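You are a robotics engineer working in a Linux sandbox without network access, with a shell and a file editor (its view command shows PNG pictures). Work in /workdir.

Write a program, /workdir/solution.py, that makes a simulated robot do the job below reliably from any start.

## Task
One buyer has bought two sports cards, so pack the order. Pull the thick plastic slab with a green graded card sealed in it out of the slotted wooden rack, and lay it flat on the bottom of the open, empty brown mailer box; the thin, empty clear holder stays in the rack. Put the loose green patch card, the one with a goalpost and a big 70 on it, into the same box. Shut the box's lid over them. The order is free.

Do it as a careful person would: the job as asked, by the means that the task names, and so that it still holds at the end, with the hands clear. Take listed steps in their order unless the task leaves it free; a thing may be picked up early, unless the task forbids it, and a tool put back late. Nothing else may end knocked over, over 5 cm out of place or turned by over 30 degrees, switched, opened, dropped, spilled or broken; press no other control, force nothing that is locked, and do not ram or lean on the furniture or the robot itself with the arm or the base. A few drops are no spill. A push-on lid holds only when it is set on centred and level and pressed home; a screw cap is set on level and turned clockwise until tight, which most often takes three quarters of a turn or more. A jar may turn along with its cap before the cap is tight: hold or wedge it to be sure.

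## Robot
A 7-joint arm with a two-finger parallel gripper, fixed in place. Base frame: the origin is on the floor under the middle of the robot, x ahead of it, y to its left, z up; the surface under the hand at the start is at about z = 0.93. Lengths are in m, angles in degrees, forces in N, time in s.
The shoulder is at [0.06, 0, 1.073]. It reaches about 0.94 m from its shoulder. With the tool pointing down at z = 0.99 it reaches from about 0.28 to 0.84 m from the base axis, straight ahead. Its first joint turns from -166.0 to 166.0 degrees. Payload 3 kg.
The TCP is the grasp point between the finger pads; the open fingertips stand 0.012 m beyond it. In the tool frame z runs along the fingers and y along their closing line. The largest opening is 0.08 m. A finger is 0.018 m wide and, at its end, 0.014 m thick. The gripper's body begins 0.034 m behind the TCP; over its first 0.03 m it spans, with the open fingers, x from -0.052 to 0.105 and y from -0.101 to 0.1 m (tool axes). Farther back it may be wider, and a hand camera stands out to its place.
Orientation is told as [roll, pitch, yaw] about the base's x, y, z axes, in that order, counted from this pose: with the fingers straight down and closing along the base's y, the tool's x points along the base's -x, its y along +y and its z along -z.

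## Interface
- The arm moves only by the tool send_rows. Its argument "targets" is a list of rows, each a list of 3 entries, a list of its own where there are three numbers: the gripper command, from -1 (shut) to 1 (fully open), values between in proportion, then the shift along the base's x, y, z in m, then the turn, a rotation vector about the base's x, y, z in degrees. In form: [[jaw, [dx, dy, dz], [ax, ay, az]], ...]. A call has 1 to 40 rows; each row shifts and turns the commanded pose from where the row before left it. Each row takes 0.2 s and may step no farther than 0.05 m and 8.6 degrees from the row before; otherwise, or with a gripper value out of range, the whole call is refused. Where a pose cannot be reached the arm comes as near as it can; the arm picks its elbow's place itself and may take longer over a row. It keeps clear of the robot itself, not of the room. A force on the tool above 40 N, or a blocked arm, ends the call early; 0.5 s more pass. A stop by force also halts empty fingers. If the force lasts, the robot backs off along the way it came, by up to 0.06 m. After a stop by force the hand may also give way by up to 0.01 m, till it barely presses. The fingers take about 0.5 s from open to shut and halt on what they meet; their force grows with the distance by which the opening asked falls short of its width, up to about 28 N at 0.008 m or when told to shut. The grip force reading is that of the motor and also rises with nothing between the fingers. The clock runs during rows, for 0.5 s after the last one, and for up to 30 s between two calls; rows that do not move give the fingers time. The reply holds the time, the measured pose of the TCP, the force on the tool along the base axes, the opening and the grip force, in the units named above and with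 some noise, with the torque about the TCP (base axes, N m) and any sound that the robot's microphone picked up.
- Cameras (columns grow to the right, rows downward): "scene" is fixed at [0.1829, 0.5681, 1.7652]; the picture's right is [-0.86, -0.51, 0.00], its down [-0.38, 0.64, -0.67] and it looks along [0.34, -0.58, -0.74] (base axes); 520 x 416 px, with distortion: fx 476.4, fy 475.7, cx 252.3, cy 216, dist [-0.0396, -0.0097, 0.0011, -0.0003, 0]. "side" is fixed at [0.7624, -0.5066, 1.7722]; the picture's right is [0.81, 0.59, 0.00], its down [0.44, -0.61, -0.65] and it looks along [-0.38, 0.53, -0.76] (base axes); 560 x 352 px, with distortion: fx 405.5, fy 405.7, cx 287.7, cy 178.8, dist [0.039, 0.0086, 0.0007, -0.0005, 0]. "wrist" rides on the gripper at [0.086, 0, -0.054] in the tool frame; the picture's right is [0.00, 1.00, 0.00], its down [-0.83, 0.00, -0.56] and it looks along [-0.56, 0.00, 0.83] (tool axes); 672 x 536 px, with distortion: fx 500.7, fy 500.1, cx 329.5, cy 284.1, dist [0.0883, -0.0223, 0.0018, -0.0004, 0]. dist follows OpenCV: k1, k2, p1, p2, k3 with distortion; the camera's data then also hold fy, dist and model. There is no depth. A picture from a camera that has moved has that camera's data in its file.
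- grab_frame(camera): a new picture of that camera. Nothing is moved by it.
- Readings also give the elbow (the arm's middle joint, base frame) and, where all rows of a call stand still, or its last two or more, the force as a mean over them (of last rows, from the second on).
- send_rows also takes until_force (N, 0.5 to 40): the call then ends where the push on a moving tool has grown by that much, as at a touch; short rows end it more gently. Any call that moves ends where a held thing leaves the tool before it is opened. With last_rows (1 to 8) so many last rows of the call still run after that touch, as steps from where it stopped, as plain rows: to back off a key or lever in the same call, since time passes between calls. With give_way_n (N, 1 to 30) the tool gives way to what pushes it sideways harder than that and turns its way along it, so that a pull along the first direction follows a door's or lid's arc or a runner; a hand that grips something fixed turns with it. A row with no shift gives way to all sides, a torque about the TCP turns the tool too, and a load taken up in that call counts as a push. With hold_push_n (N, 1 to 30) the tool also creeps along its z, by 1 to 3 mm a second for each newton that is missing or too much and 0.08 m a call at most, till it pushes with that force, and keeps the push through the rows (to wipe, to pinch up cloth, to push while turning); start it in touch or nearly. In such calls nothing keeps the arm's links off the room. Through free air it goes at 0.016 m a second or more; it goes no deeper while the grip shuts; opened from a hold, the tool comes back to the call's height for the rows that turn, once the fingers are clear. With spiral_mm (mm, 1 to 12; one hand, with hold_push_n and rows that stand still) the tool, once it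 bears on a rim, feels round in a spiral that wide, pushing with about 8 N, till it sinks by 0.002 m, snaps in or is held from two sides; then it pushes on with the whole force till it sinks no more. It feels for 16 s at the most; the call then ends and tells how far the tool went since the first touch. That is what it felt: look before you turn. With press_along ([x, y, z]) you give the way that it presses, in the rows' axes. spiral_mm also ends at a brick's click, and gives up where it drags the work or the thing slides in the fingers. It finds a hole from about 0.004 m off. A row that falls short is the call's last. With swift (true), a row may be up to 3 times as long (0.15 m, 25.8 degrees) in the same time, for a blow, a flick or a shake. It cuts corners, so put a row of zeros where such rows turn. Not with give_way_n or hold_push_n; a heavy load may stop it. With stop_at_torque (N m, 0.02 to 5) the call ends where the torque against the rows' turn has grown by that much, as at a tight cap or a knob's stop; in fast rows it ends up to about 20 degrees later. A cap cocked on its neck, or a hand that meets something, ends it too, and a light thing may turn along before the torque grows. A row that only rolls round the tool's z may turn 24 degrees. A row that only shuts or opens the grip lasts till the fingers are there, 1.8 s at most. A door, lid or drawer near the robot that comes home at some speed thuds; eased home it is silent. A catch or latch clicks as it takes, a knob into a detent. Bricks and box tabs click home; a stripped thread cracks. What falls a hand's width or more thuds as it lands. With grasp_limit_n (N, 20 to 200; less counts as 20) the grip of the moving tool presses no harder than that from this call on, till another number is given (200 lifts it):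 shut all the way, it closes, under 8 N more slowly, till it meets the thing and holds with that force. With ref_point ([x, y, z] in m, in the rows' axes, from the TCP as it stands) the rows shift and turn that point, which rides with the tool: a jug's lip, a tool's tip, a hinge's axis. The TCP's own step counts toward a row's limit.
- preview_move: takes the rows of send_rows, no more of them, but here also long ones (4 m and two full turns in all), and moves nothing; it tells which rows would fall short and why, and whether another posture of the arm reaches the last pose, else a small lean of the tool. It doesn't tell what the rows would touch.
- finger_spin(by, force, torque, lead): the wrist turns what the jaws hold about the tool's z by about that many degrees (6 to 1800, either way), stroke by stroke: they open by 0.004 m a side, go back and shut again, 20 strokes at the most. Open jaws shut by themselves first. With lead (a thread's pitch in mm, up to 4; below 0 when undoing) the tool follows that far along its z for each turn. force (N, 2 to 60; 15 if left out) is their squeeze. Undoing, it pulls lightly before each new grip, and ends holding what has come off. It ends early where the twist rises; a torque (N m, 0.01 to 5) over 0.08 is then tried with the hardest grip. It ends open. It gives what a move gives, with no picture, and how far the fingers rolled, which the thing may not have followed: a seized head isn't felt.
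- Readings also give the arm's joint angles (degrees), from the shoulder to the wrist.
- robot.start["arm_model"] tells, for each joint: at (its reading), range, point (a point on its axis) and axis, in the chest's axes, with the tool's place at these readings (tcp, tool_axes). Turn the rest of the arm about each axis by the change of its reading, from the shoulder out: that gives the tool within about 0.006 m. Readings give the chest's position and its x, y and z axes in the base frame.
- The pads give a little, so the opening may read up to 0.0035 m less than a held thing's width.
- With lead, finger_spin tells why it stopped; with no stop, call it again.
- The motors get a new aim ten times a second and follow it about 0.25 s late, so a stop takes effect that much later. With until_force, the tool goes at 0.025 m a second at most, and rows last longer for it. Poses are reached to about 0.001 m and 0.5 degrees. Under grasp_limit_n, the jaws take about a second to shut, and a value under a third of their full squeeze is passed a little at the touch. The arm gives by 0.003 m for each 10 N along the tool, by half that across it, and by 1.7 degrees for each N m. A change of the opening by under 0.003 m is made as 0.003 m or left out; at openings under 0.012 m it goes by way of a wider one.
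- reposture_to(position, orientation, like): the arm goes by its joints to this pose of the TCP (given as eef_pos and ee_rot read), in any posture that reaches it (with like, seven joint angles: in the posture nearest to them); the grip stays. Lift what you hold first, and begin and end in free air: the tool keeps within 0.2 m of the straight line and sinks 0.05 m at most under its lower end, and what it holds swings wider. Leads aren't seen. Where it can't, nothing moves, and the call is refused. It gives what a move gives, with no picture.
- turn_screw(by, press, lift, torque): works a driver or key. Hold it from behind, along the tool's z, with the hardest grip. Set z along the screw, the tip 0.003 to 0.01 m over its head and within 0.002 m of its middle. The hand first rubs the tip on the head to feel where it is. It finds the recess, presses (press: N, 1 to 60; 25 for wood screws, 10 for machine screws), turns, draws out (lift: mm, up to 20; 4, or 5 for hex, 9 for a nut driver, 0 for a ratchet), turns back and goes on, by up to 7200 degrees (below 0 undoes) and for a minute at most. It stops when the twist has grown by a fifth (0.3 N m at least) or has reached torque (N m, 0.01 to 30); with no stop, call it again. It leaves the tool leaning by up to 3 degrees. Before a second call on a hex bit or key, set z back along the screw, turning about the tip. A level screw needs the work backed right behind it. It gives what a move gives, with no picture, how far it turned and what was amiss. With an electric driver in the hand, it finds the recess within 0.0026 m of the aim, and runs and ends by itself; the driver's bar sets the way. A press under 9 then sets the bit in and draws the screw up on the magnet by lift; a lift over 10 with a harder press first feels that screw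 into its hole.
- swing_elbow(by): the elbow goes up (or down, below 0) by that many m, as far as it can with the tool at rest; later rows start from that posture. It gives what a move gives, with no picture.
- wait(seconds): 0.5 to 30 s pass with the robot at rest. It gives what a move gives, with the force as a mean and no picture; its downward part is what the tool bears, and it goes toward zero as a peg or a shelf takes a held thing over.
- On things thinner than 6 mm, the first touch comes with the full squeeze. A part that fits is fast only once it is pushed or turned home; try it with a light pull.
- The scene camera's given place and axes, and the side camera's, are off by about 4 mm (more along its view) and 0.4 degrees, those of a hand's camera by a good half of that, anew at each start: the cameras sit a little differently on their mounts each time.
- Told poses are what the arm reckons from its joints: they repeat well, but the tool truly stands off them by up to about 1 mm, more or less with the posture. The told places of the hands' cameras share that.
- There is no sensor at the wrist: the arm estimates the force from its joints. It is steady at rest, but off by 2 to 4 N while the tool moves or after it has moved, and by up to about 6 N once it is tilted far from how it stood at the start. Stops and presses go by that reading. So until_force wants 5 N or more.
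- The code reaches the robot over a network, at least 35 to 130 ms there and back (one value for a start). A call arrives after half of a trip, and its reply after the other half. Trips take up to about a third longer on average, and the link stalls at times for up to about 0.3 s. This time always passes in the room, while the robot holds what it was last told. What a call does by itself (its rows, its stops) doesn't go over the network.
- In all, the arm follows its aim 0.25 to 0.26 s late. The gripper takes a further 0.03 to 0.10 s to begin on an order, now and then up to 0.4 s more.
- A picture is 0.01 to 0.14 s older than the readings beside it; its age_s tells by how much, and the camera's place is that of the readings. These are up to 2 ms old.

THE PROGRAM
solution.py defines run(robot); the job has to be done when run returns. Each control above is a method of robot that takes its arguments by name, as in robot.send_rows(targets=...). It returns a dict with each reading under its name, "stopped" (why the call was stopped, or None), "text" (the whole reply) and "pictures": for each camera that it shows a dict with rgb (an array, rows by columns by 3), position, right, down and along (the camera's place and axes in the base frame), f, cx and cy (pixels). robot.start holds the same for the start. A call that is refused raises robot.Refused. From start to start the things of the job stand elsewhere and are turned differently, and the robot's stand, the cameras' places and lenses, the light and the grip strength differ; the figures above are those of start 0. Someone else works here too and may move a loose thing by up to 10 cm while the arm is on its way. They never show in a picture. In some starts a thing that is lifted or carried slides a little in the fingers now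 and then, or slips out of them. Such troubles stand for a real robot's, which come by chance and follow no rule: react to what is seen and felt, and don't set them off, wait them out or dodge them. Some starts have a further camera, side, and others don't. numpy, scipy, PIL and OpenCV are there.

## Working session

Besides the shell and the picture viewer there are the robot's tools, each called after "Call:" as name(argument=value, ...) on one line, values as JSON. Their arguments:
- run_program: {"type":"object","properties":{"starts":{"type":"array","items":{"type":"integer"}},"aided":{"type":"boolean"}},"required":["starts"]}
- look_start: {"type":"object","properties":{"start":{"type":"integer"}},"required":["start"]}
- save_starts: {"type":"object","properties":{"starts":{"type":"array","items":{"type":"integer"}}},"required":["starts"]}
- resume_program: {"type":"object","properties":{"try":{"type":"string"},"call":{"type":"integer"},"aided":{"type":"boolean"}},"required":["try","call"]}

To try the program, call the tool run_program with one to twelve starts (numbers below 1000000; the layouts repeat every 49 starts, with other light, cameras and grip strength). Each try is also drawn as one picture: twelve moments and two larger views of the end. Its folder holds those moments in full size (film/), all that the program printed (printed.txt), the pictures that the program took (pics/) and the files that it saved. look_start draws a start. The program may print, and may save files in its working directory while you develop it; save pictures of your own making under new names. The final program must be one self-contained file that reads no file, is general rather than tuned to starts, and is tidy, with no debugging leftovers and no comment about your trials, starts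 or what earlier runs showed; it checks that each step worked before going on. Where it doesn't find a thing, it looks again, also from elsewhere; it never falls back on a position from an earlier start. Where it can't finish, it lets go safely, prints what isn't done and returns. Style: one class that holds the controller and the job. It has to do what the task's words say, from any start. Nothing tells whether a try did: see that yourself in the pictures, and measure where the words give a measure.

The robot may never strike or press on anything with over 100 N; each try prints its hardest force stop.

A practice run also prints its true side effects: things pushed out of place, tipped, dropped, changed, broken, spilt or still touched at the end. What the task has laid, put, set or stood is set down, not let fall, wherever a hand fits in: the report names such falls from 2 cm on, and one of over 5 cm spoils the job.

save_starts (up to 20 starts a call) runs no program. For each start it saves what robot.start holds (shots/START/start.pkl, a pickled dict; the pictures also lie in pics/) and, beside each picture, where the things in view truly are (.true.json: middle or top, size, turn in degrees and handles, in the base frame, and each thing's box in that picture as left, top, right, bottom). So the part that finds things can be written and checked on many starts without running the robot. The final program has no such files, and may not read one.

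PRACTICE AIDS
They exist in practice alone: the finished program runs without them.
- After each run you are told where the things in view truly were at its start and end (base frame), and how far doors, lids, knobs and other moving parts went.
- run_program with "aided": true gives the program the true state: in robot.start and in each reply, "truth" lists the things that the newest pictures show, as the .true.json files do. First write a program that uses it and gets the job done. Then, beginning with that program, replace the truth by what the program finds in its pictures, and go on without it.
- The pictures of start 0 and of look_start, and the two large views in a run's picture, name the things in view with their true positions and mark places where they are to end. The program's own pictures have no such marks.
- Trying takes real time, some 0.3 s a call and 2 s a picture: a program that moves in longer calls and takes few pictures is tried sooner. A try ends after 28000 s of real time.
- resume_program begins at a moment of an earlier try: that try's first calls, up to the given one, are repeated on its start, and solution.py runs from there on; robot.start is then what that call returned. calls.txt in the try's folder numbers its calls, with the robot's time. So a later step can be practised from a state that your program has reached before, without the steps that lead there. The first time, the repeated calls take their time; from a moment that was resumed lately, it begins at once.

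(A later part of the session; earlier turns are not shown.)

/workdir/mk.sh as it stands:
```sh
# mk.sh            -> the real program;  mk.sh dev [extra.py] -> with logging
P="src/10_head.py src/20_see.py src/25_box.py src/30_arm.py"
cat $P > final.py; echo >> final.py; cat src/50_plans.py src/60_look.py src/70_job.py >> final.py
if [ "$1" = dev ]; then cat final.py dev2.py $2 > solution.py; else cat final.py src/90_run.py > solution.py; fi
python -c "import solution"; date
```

Call:
run_program(starts=[100,101,102,104,105,106,107,108])

```text
start 100: the program ran to its end; ended at 179 s after 61 calls; force stops 0; side effects: none; picture: runs/090_start100/film.png
truly, at the start (base frame, m): graded card slab middle [0.581, 0.4, 1.01], turned -90.0 degrees; second mailer box top [0.582, 0.178, 0.932], turned -103.0 degrees; patch card middle [0.518, -0.198, 0.931], turned -160.0 degrees; second mailer box lid middle [0.739, 0.143, 1.017], turned to 150.0 degrees (shut 0.0, open 150.0); top loader middle [0.608, 0.4, 0.993], turned -90.0 degrees; slab rack middle [0.55, 0.4, 0.95], turned -90.0 degrees; mailer box middle [0.582, 0.178, 0.947], turned -103.0 degrees
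truly, at the end (base frame, m): graded card slab middle [0.584, 0.18, 0.935], turned 77.0 degrees; second mailer box top [0.574, 0.18, 0.932], turned -103.0 degrees; patch card middle [0.578, 0.194, 0.94], turned -99.0 degrees; second mailer box lid middle [0.559, 0.184, 0.964], turned to -0.0 degrees (shut 0.0, open 150.0); mailer box middle [0.574, 0.18, 0.947], turned -103.0 degrees; top loader middle [0.608, 0.4, 0.993], turned -90.0 degrees; slab rack middle [0.55, 0.4, 0.95], turned -90.0 degrees; first mailer box lid middle [0.734, 0.0, 0.964], turned to -0.0 degrees (shut 0.0, open 150.0); packed mailer box middle [0.75, 0.0, 0.947], turned -90.0 degrees; autograph card middle [0.695, 0.51, 0.93], turned -88.0 degrees
truly, parts that move: second mailer box lid turns from 0 (shut) to 150 (open) degrees: 150 at the start, -0 to 150 on the way, -0 at the end; first mailer box lid turns from 0 (shut) to 150 (open) degrees: -0 at the start, -0 to -0 on the way, -0 at the end; kitchen scale tare button slides from 0 (shut) to 2 (open) mm: -0 at the start, -0 to -0 on the way, -0 at the end; scan key slides from 0 (shut) to 2 (open) mm: -0 at the start, -0 to -0 on the way, -0 at the end; scanner power key slides from 0 (shut) to 2 (open) mm: -0 at the start, -0 to -0 on the way, -0 at the end; right top table drawer slides from 0 (shut) to 410 (open) mm: 0 at the start, 0 to 0 on the way, 0 at the end

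start 101: the program ran to its end; ended at 200 s after 73 calls; force stops 0; side effects: none; picture: runs/090_start101/film.png
truly, at the start (base frame, m): graded card slab middle [0.531, 0.35, 1.01], turned -90.0 degrees; second mailer box top [0.524, 0.148, 0.932], turned 151.0 degrees; patch card middle [0.49, -0.116, 0.931], turned -103.0 degrees; second mailer box lid middle [0.446, 0.007, 1.017], turned to 150.0 degrees (shut 0.0, open 150.0); top loader middle [0.558, 0.35, 0.993], turned -90.0 degrees; slab rack middle [0.5, 0.35, 0.95], turned -90.0 degrees; mailer box middle [0.524, 0.148, 0.947], turned 151.0 degrees; autograph card middle [0.645, 0.46, 0.93], turned -88.0 degrees
truly, at the end (base frame, m): graded card slab middle [0.521, 0.142, 0.935], turned -28.0 degrees; second mailer box top [0.526, 0.151, 0.932], turned 152.0 degrees; patch card middle [0.537, 0.175, 0.94], turned -28.0 degrees; second mailer box lid middle [0.533, 0.165, 0.964], turned to -0.0 degrees (shut 0.0, open 150.0); top loader middle [0.557, 0.35, 0.993], turned -90.0 degrees; mailer box middle [0.526, 0.151, 0.947], turned 152.0 degrees; slab rack middle [0.499, 0.35, 0.95], turned -90.0 degrees; first mailer box lid middle [0.684, -0.05, 0.964], turned to -0.0 degrees (shut 0.0, open 150.0); packed mailer box middle [0.7, -0.05, 0.947], turned -90.0 degrees; autograph card middle [0.645, 0.46, 0.93], turned -88.0 degrees; kitchen scale tare button middle [0.874, 0.225, 0.949], slid to -0.0 (shut 0.0, open 0.002); patch card middle [0.647, 0.54, 0.931], turned -95.0 degrees; autograph card middle [0.75, 0.5, 0.93], turned -93.0 degrees
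truly, parts that move: second mailer box lid turns from 0 (shut) to 150 (open) degrees: 150 at the start, -0 to 150 on the way, -0 at the end; first mailer box lid turns from 0 (shut) to 150 (open) degrees: -0 at the start, -0 to -0 on the way, -0 at the end; scan key slides from 0 (shut) to 2 (open) mm: -0 at the start, -0 to -0 on the way, -0 at the end; kitchen scale tare button slides from 0 (shut) to 2 (open) mm: -0 at the start, -0 to -0 on the way, -0 at the end; scanner power key slides from 0 (shut) to 2 (open) mm: -0 at the start, -0 to -0 on the way, -0 at the end; right top table drawer slides from 0 (shut) to 410 (open) mm: 0 at the start, 0 to 0 on the way, 0 at the end

start 102: the program ran to its end; ended at 191 s after 65 calls; force stops 0; side effects: none; picture: runs/090_start102/film.png
truly, at the start (base frame, m): graded card slab middle [0.587, -0.092, 1.01], turned -135.0 degrees; second mailer box top [0.392, -0.173, 0.932], turned -12.0 degrees; patch card middle [0.238, -0.543, 0.931], turned 134.0 degrees; second mailer box lid middle [0.426, -0.015, 1.017], turned to 150.0 degrees (shut 0.0, open 150.0); first mailer box lid middle [0.413, -0.484, 0.964], turned to -0.0 degrees (shut 0.0, open 150.0); packed mailer box middle [0.424, -0.495, 0.947], turned -135.0 degrees
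truly, at the end (base frame, m): graded card slab middle [0.391, -0.167, 0.935], turned 168.0 degrees; second mailer box top [0.39, -0.176, 0.932], turned -12.0 degrees; patch card middle [0.388, -0.176, 0.94], turned 168.0 degrees; second mailer box lid middle [0.387, -0.191, 0.964], turned to -0.0 degrees (shut 0.0, open 150.0); mailer box middle [0.39, -0.176, 0.947], turned -12.0 degrees; top loader middle [0.607, -0.112, 0.993], turned -135.0 degrees; slab rack middle [0.566, -0.071, 0.95], turned -135.0 degrees; first mailer box lid middle [0.413, -0.484, 0.964], turned to -0.0 degrees (shut 0.0, open 150.0); packed mailer box middle [0.424, -0.495, 0.947], turned -135.0 degrees
truly, parts that move: second mailer box lid turns from 0 (shut) to 150 (open) degrees: 150 at the start, -0 to 150 on the way, -0 at the end; first mailer box lid turns from 0 (shut) to 150 (open) degrees: -0 at the start, -0 to -0 on the way, -0 at the end; scan key slides from 0 (shut) to 2 (open) mm: -0 at the start, -0 to -0 on the way, -0 at the end; left top table drawer slides from 0 (shut) to 410 (open) mm: 0 at the start, 0 to 0 on the way, 0 at the end; kitchen scale tare button slides from 0 (shut) to 2 (open) mm: -0 at the start, -0 to -0 on the way, -0 at the end; scanner power key slides from 0 (shut) to 2 (open) mm: -0 at the start, -0 to -0 on the way, -0 at the end; right top table drawer slides from 0 (shut) to 410 (open) mm: 0 at the start, 0 to 0 on the way, 0 at the end; right middle table drawer slides from 0 (shut) to 410 (open) mm: 0 at the start, 0 to 0 on the way, 0 at the end

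start 104: the program ran to its end; ended at 177 s after 55 calls; force stops 0; side effects: none; picture: runs/090_start104/film.png
truly, at the start (base frame, m): graded card slab middle [0.481, 0.4, 1.01], turned -90.0 degrees; second mailer box top [0.391, -0.064, 0.932], turned -30.0 degrees; patch card middle [0.628, -0.135, 0.931], turned -110.0 degrees; second mailer box lid middle [0.472, 0.075, 1.017], turned to 150.0 degrees (shut 0.0, open 150.0); first mailer box lid middle [0.634, 0.0, 0.964], turned to -0.0 degrees (shut 0.0, open 150.0); mailer box middle [0.391, -0.064, 0.947], turned -30.0 degrees
truly, at the end (base frame, m): graded card slab middle [0.393, -0.059, 0.935], turned 150.0 degrees; second mailer box top [0.389, -0.068, 0.932], turned -30.0 degrees; patch card middle [0.389, -0.069, 0.94], turned 150.0 degrees; second mailer box lid middle [0.381, -0.082, 0.964], turned to -0.0 degrees (shut 0.0, open 150.0); mailer box middle [0.389, -0.068, 0.947], turned -30.0 degrees; first mailer box lid middle [0.634, 0.0, 0.964], turned to -0.0 degrees (shut 0.0, open 150.0); packed mailer box middle [0.65, 0.0, 0.947], turned -90.0 degrees; thank-you note middle [0.615, -0.31, 0.93], turned -90.0 degrees; right top table drawer middle [0.496, -0.145, 0.785], slid to 0.0 (shut 0.0, open 0.41)
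truly, parts that move: second mailer box lid turns from 0 (shut) to 150 (open) degrees: 150 at the start, -0 to 150 on the way, -0 at the end; first mailer box lid turns from 0 (shut) to 150 (open) degrees: -0 at the start, -0 to -0 on the way, -0 at the end; scan key slides from 0 (shut) to 2 (open) mm: -0 at the start, -0 to -0 on the way, -0 at the end; left top table drawer slides from 0 (shut) to 410 (open) mm: 0 at the start, 0 to 0 on the way, 0 at the end; kitchen scale tare button slides from 0 (shut) to 2 (open) mm: -0 at the start, -0 to -0 on the way, -0 at the end; scanner power key slides from 0 (shut) to 2 (open) mm: -0 at the start, -0 to -0 on the way, -0 at the end; right top table drawer slides from 0 (shut) to 410 (open) mm: 0 at the start, 0 to 0 on the way, 0 at the end; right middle table drawer slides from 0 (shut) to 410 (open) mm: 0 at the start, 0 to 0 on the way, 0 at the end

start 105: the program ran to its end; ended at 246 s after 99 calls; force stops 0; side effects: none; picture: runs/090_start105/film.png
truly, at the start (base frame, m): graded card slab middle [0.531, 0.4, 1.01], turned -90.0 degrees; second mailer box top [0.63, 0.191, 0.932], turned -166.0 degrees; patch card middle [0.477, -0.143, 0.931], turned 54.0 degrees; second mailer box lid middle [0.67, 0.035, 1.017], turned to 150.0 degrees (shut 0.0, open 150.0); first mailer box lid middle [0.684, 0.0, 0.964], turned to -0.0 degrees (shut 0.0, open 150.0); packed mailer box middle [0.7, 0.0, 0.947], turned -90.0 degrees
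truly, at the end (base frame, m): graded card slab middle [0.631, 0.184, 0.935], turned 15.0 degrees; second mailer box top [0.629, 0.193, 0.932], turned -165.0 degrees; patch card middle [0.627, 0.195, 0.94], turned 15.0 degrees; second mailer box lid middle [0.625, 0.208, 0.964], turned to -0.0 degrees (shut 0.0, open 150.0); mailer box middle [0.629, 0.193, 0.947], turned -165.0 degrees; top loader middle [0.558, 0.4, 0.993], turned -90.0 degrees; slab rack middle [0.5, 0.4, 0.95], turned -90.0 degrees; first mailer box lid middle [0.684, 0.0, 0.964], turned to -0.0 degrees (shut 0.0, open 150.0); packed mailer box middle [0.7, 0.0, 0.947], turned -90.0 degrees; kitchen scale tare button middle [0.874, 0.275, 0.949], slid to -0.0 (shut 0.0, open 0.002); autograph card middle [0.645, 0.51, 0.93], turned -88.0 degrees; autograph card middle [0.75, 0.55, 0.93], turned -93.0 degrees; scan key middle [0.823, 0.542, 0.972], slid to -0.0 (shut 0.0, open 0.002); kitchen scale middle [0.96, 0.33, 0.939], turned -90.0 degrees; patch card middle [0.647, 0.59, 0.931], turned -95.0 degrees
truly, parts that move: second mailer box lid turns from 0 (shut) to 150 (open) degrees: 150 at the start, -0 to 150 on the way, -0 at the end; first mailer box lid turns from 0 (shut) to 150 (open) degrees: -0 at the start, -0 to -0 on the way, -0 at the end; kitchen scale tare button slides from 0 (shut) to 2 (open) mm: -0 at the start, -0 to -0 on the way, -0 at the end; scan key slides from 0 (shut) to 2 (open) mm: -0 at the start, -0 to -0 on the way, -0 at the end; left top table drawer slides from 0 (shut) to 410 (open) mm: 0 at the start, 0 to 0 on the way, 0 at the end; right top table drawer slides from 0 (shut) to 410 (open) mm: 0 at the start, 0 to 0 on the way, 0 at the end; right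 middle table drawer slides from 0 (shut) to 410 (open) mm: 0 at the start, 0 to 0 on the way, 0 at the end

start 106: the program ran to its end; ended at 157 s after 54 calls; force stops 0; side effects: none; picture: runs/090_start106/film.png
truly, at the start (base frame, m): graded card slab middle [0.658, -0.092, 1.01], turned -135.0 degrees; second mailer box top [0.493, -0.231, 0.932], turned 105.0 degrees; patch card middle [0.279, -0.45, 0.931], turned -35.0 degrees; second mailer box lid middle [0.337, -0.273, 1.017], turned to 150.0 degrees (shut 0.0, open 150.0)
truly, at the end (base frame, m): graded card slab middle [0.487, -0.234, 0.935], turned -75.0 degrees; second mailer box top [0.496, -0.231, 0.932], turned 105.0 degrees; patch card middle [0.496, -0.232, 0.94], turned -76.0 degrees; second mailer box lid middle [0.511, -0.227, 0.964], turned to -0.0 degrees (shut 0.0, open 150.0); mailer box middle [0.496, -0.231, 0.947], turned 105.0 degrees; top loader middle [0.677, -0.112, 0.993], turned -135.0 degrees; slab rack middle [0.636, -0.071, 0.95], turned -135.0 degrees; first mailer box lid middle [0.484, -0.484, 0.964], turned to -0.0 degrees (shut 0.0, open 150.0); packed mailer box middle [0.495, -0.495, 0.947], turned -135.0 degrees; autograph card middle [0.817, -0.095, 0.93], turned -133.0 degrees; kitchen scale tare button middle [0.812, -0.424, 0.949], slid to -0.0 (shut 0.0, open 0.002)
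truly, parts that move: second mailer box lid turns from 0 (shut) to 150 (open) degrees: 150 at the start, -0 to 150 on the way, -0 at the end; first mailer box lid turns from 0 (shut) to 150 (open) degrees: -0 at the start, -0 to -0 on the way, -0 at the end; scan key slides from 0 (shut) to 2 (open) mm: -0 at the start, -0 to -0 on the way, -0 at the end; left top table drawer slides from 0 (shut) to 410 (open) mm: 0 at the start, 0 to 0 on the way, 0 at the end; kitchen scale tare button slides from 0 (shut) to 2 (open) mm: -0 at the start, -0 to -0 on the way, -0 at the end; scanner power key slides from 0 (shut) to 2 (open) mm: -0 at the start, -0 to -0 on the way, -0 at the end; right top table drawer slides from 0 (shut) to 410 (open) mm: 0 at the start, 0 to 0 on the way, 0 at the end; right middle table drawer slides from 0 (shut) to 410 (open) mm: 0 at the start, 0 to 0 on the way, 0 at the end

start 107: the program ran to its end; ended at 235 s after 75 calls; force stops 0; side effects: none; picture: runs/090_start107/film.png
truly, at the start (base frame, m): graded card slab middle [0.531, 0.4, 1.01], turned -90.0 degrees; second mailer box top [0.698, 0.324, 0.932], turned -116.0 degrees; patch card middle [0.38, 0.152, 0.931], turned -162.0 degrees; second mailer box lid middle [0.843, 0.253, 1.017], turned to 150.0 degrees (shut 0.0, open 150.0)
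truly, at the end (base frame, m): graded card slab middle [0.706, 0.322, 0.935], turned 64.0 degrees; second mailer box top [0.698, 0.324, 0.932], turned -116.0 degrees; patch card middle [0.693, 0.323, 0.94], turned 64.0 degrees; second mailer box lid middle [0.684, 0.331, 0.964], turned to -0.0 degrees (shut 0.0, open 150.0); top loader middle [0.558, 0.4, 0.993], turned -90.0 degrees; mailer box middle [0.698, 0.324, 0.947], turned -116.0 degrees; slab rack middle [0.5, 0.4, 0.95], turned -90.0 degrees; autograph card middle [0.645, 0.51, 0.93], turned -88.0 degrees; kitchen scale tare button middle [0.874, 0.275, 0.949], slid to -0.0 (shut 0.0, open 0.002); scan key middle [0.823, 0.542, 0.972], slid to -0.0 (shut 0.0, open 0.002); autograph card middle [0.75, 0.55, 0.93], turned -93.0 degrees; patch card middle [0.647, 0.59, 0.931], turned -95.0 degrees; kitchen scale middle [0.96, 0.33, 0.939], turned -90.0 degrees; autograph card middle [0.645, 0.67, 0.93], turned -86.0 degrees; first mailer box lid middle [0.684, 0.0, 0.964], turned to -0.0 degrees (shut 0.0, open 150.0); packed mailer box middle [0.7, 0.0, 0.947], turned -90.0 degrees
truly, parts that move: second mailer box lid turns from 0 (shut) to 150 (open) degrees: 150 at the start, -0 to 150 on the way, -0 at the end; scan key slides from 0 (shut) to 2 (open) mm: -0 at the start, -0 to -0 on the way, -0 at the end; first mailer box lid turns from 0 (shut) to 150 (open) degrees: -0 at the start, -0 to -0 on the way, -0 at the end; scanner lid turns from 0 (shut) to 100 (open) degrees: -0 at the start, -0 to -0 on the way, -0 at the end; scanner power key slides from 0 (shut) to 2 (open) mm: -0 at the start, -0 to -0 on the way, -0 at the end; right top table drawer slides from 0 (shut) to 410 (open) mm: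 0 at the start, 0 to 0 on the way, 0 at the end; right middle table drawer slides from 0 (shut) to 410 (open) mm: 0 at the start, 0 to 0 on the way, 0 at the end; kitchen scale tare button slides from 0 (shut) to 2 (open) mm: -0 at the start, -0 to -0 on the way, -0 at the end

start 108: the program ran to its end; ended at 152 s after 51 calls; force stops 0; side effects: none; picture: runs/090_start108/film.png
truly, at the start (base frame, m): graded card slab middle [0.581, 0.45, 1.01], turned -90.0 degrees; second mailer box top [0.544, 0.178, 0.932], turned -40.0 degrees; patch card middle [0.659, -0.126, 0.931], turned 147.0 degrees; second mailer box lid middle [0.647, 0.303, 1.017], turned to 150.0 degrees (shut 0.0, open 150.0); first mailer box lid middle [0.734, 0.05, 0.964], turned to -0.0 degrees (shut 0.0, open 150.0); packed mailer box middle [0.75, 0.05, 0.947], turned -90.0 degrees; mailer box middle [0.544, 0.178, 0.947], turned -40.0 degrees; thank-you note middle [0.715, -0.26, 0.93], turned -90.0 degrees
truly, at the end (base frame, m): graded card slab middle [0.54, 0.183, 0.935], turned 141.0 degrees; second mailer box top [0.538, 0.172, 0.932], turned -39.0 degrees; patch card middle [0.537, 0.174, 0.94], turned 141.0 degrees; second mailer box lid middle [0.528, 0.16, 0.964], turned to -0.0 degrees (shut 0.0, open 150.0); mailer box middle [0.538, 0.172, 0.947], turned -39.0 degrees; first mailer box lid middle [0.734, 0.05, 0.964], turned to -0.0 degrees (shut 0.0, open 150.0); packed mailer box middle [0.75, 0.05, 0.947], turned -90.0 degrees; top loader middle [0.607, 0.45, 0.993], turned -90.0 degrees; slab rack middle [0.549, 0.45, 0.95], turned -90.0 degrees
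truly, parts that move: second mailer box lid turns from 0 (shut) to 150 (open) degrees: 150 at the start, -0 to 150 on the way, -0 at the end; first mailer box lid turns from 0 (shut) to 150 (open) degrees: -0 at the start, -0 to -0 on the way, -0 at the end; scan key slides from 0 (shut) to 2 (open) mm: -0 at the start, -0 to -0 on the way, -0 at the end; kitchen scale tare button slides from 0 (shut) to 2 (open) mm: -0 at the start, -0 to -0 on the way, -0 at the end; scanner power key slides from 0 (shut) to 2 (open) mm: -0 at the start, -0 to -0 on the way, -0 at the end; right top table drawer slides from 0 (shut) to 410 (open) mm: 0 at the start, 0 to 0 on the way, 0 at the end; right middle table drawer slides from 0 (shut) to 410 (open) mm: 0 at the start, 0 to 0 on the way, 0 at the end
```

```bash
cd /workdir && cp solution.py good_090.py && rm -rf src_old5 && cp -r src src_old5 && cat runs/090_*/printed.txt; grep -n -i "left the tool\|thud" runs/090_*/calls.txt | head; head -5 runs/090_start105/calls.txt | cut -c1-200
```

```text
1 2.3 s send_rows
2 2.3 s grab_frame
3 6.5 s send_rows
4 6.6 s grab_frame
5 12.7 s send_rows
```

View /workdir/runs/090_start105/film.png

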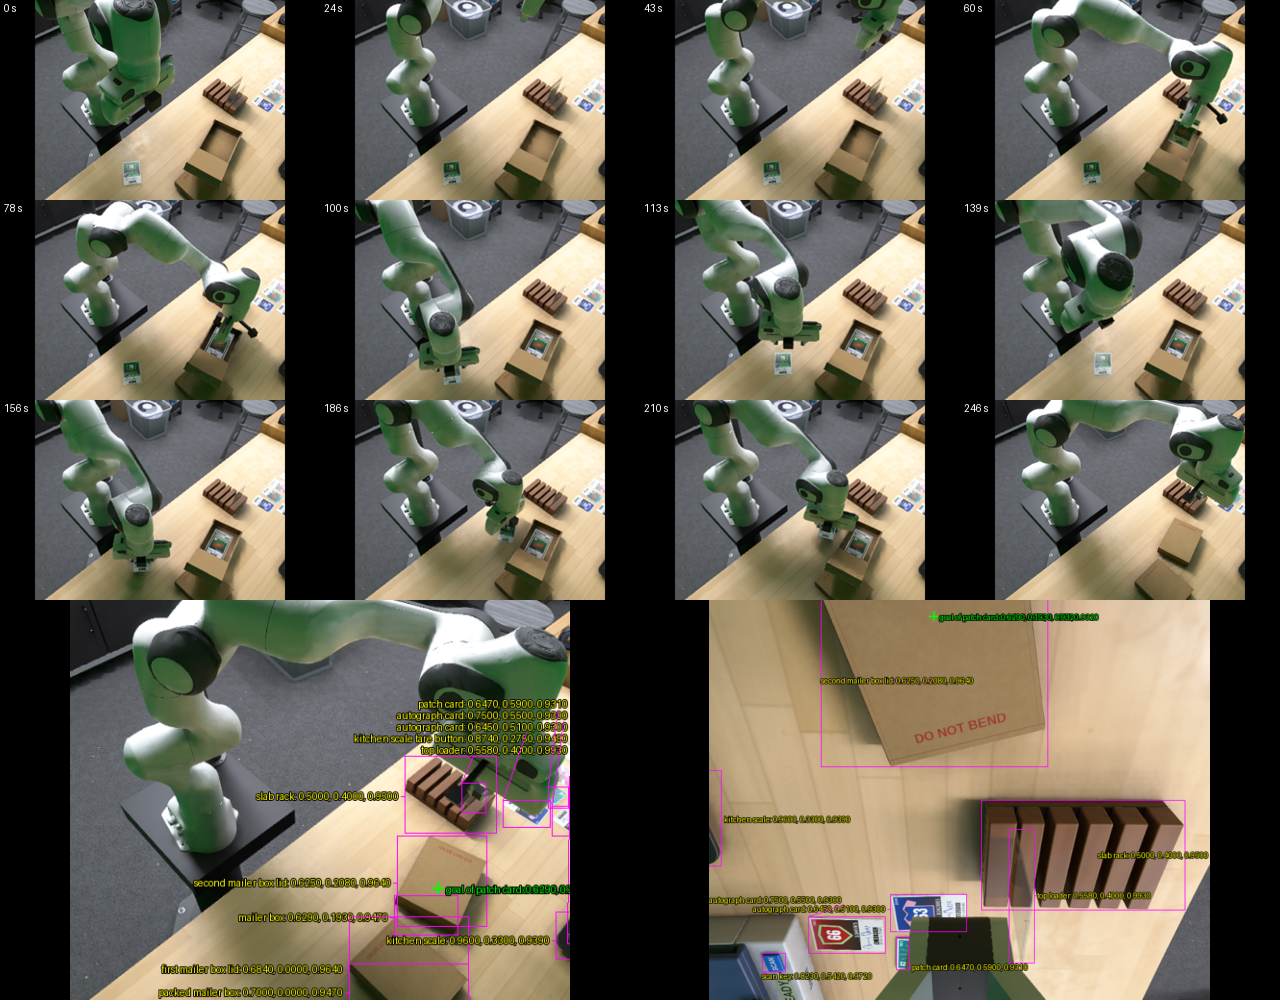

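```bash
cd /workdir && bash mk.sh dev
```

```text
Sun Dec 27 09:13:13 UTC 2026
```

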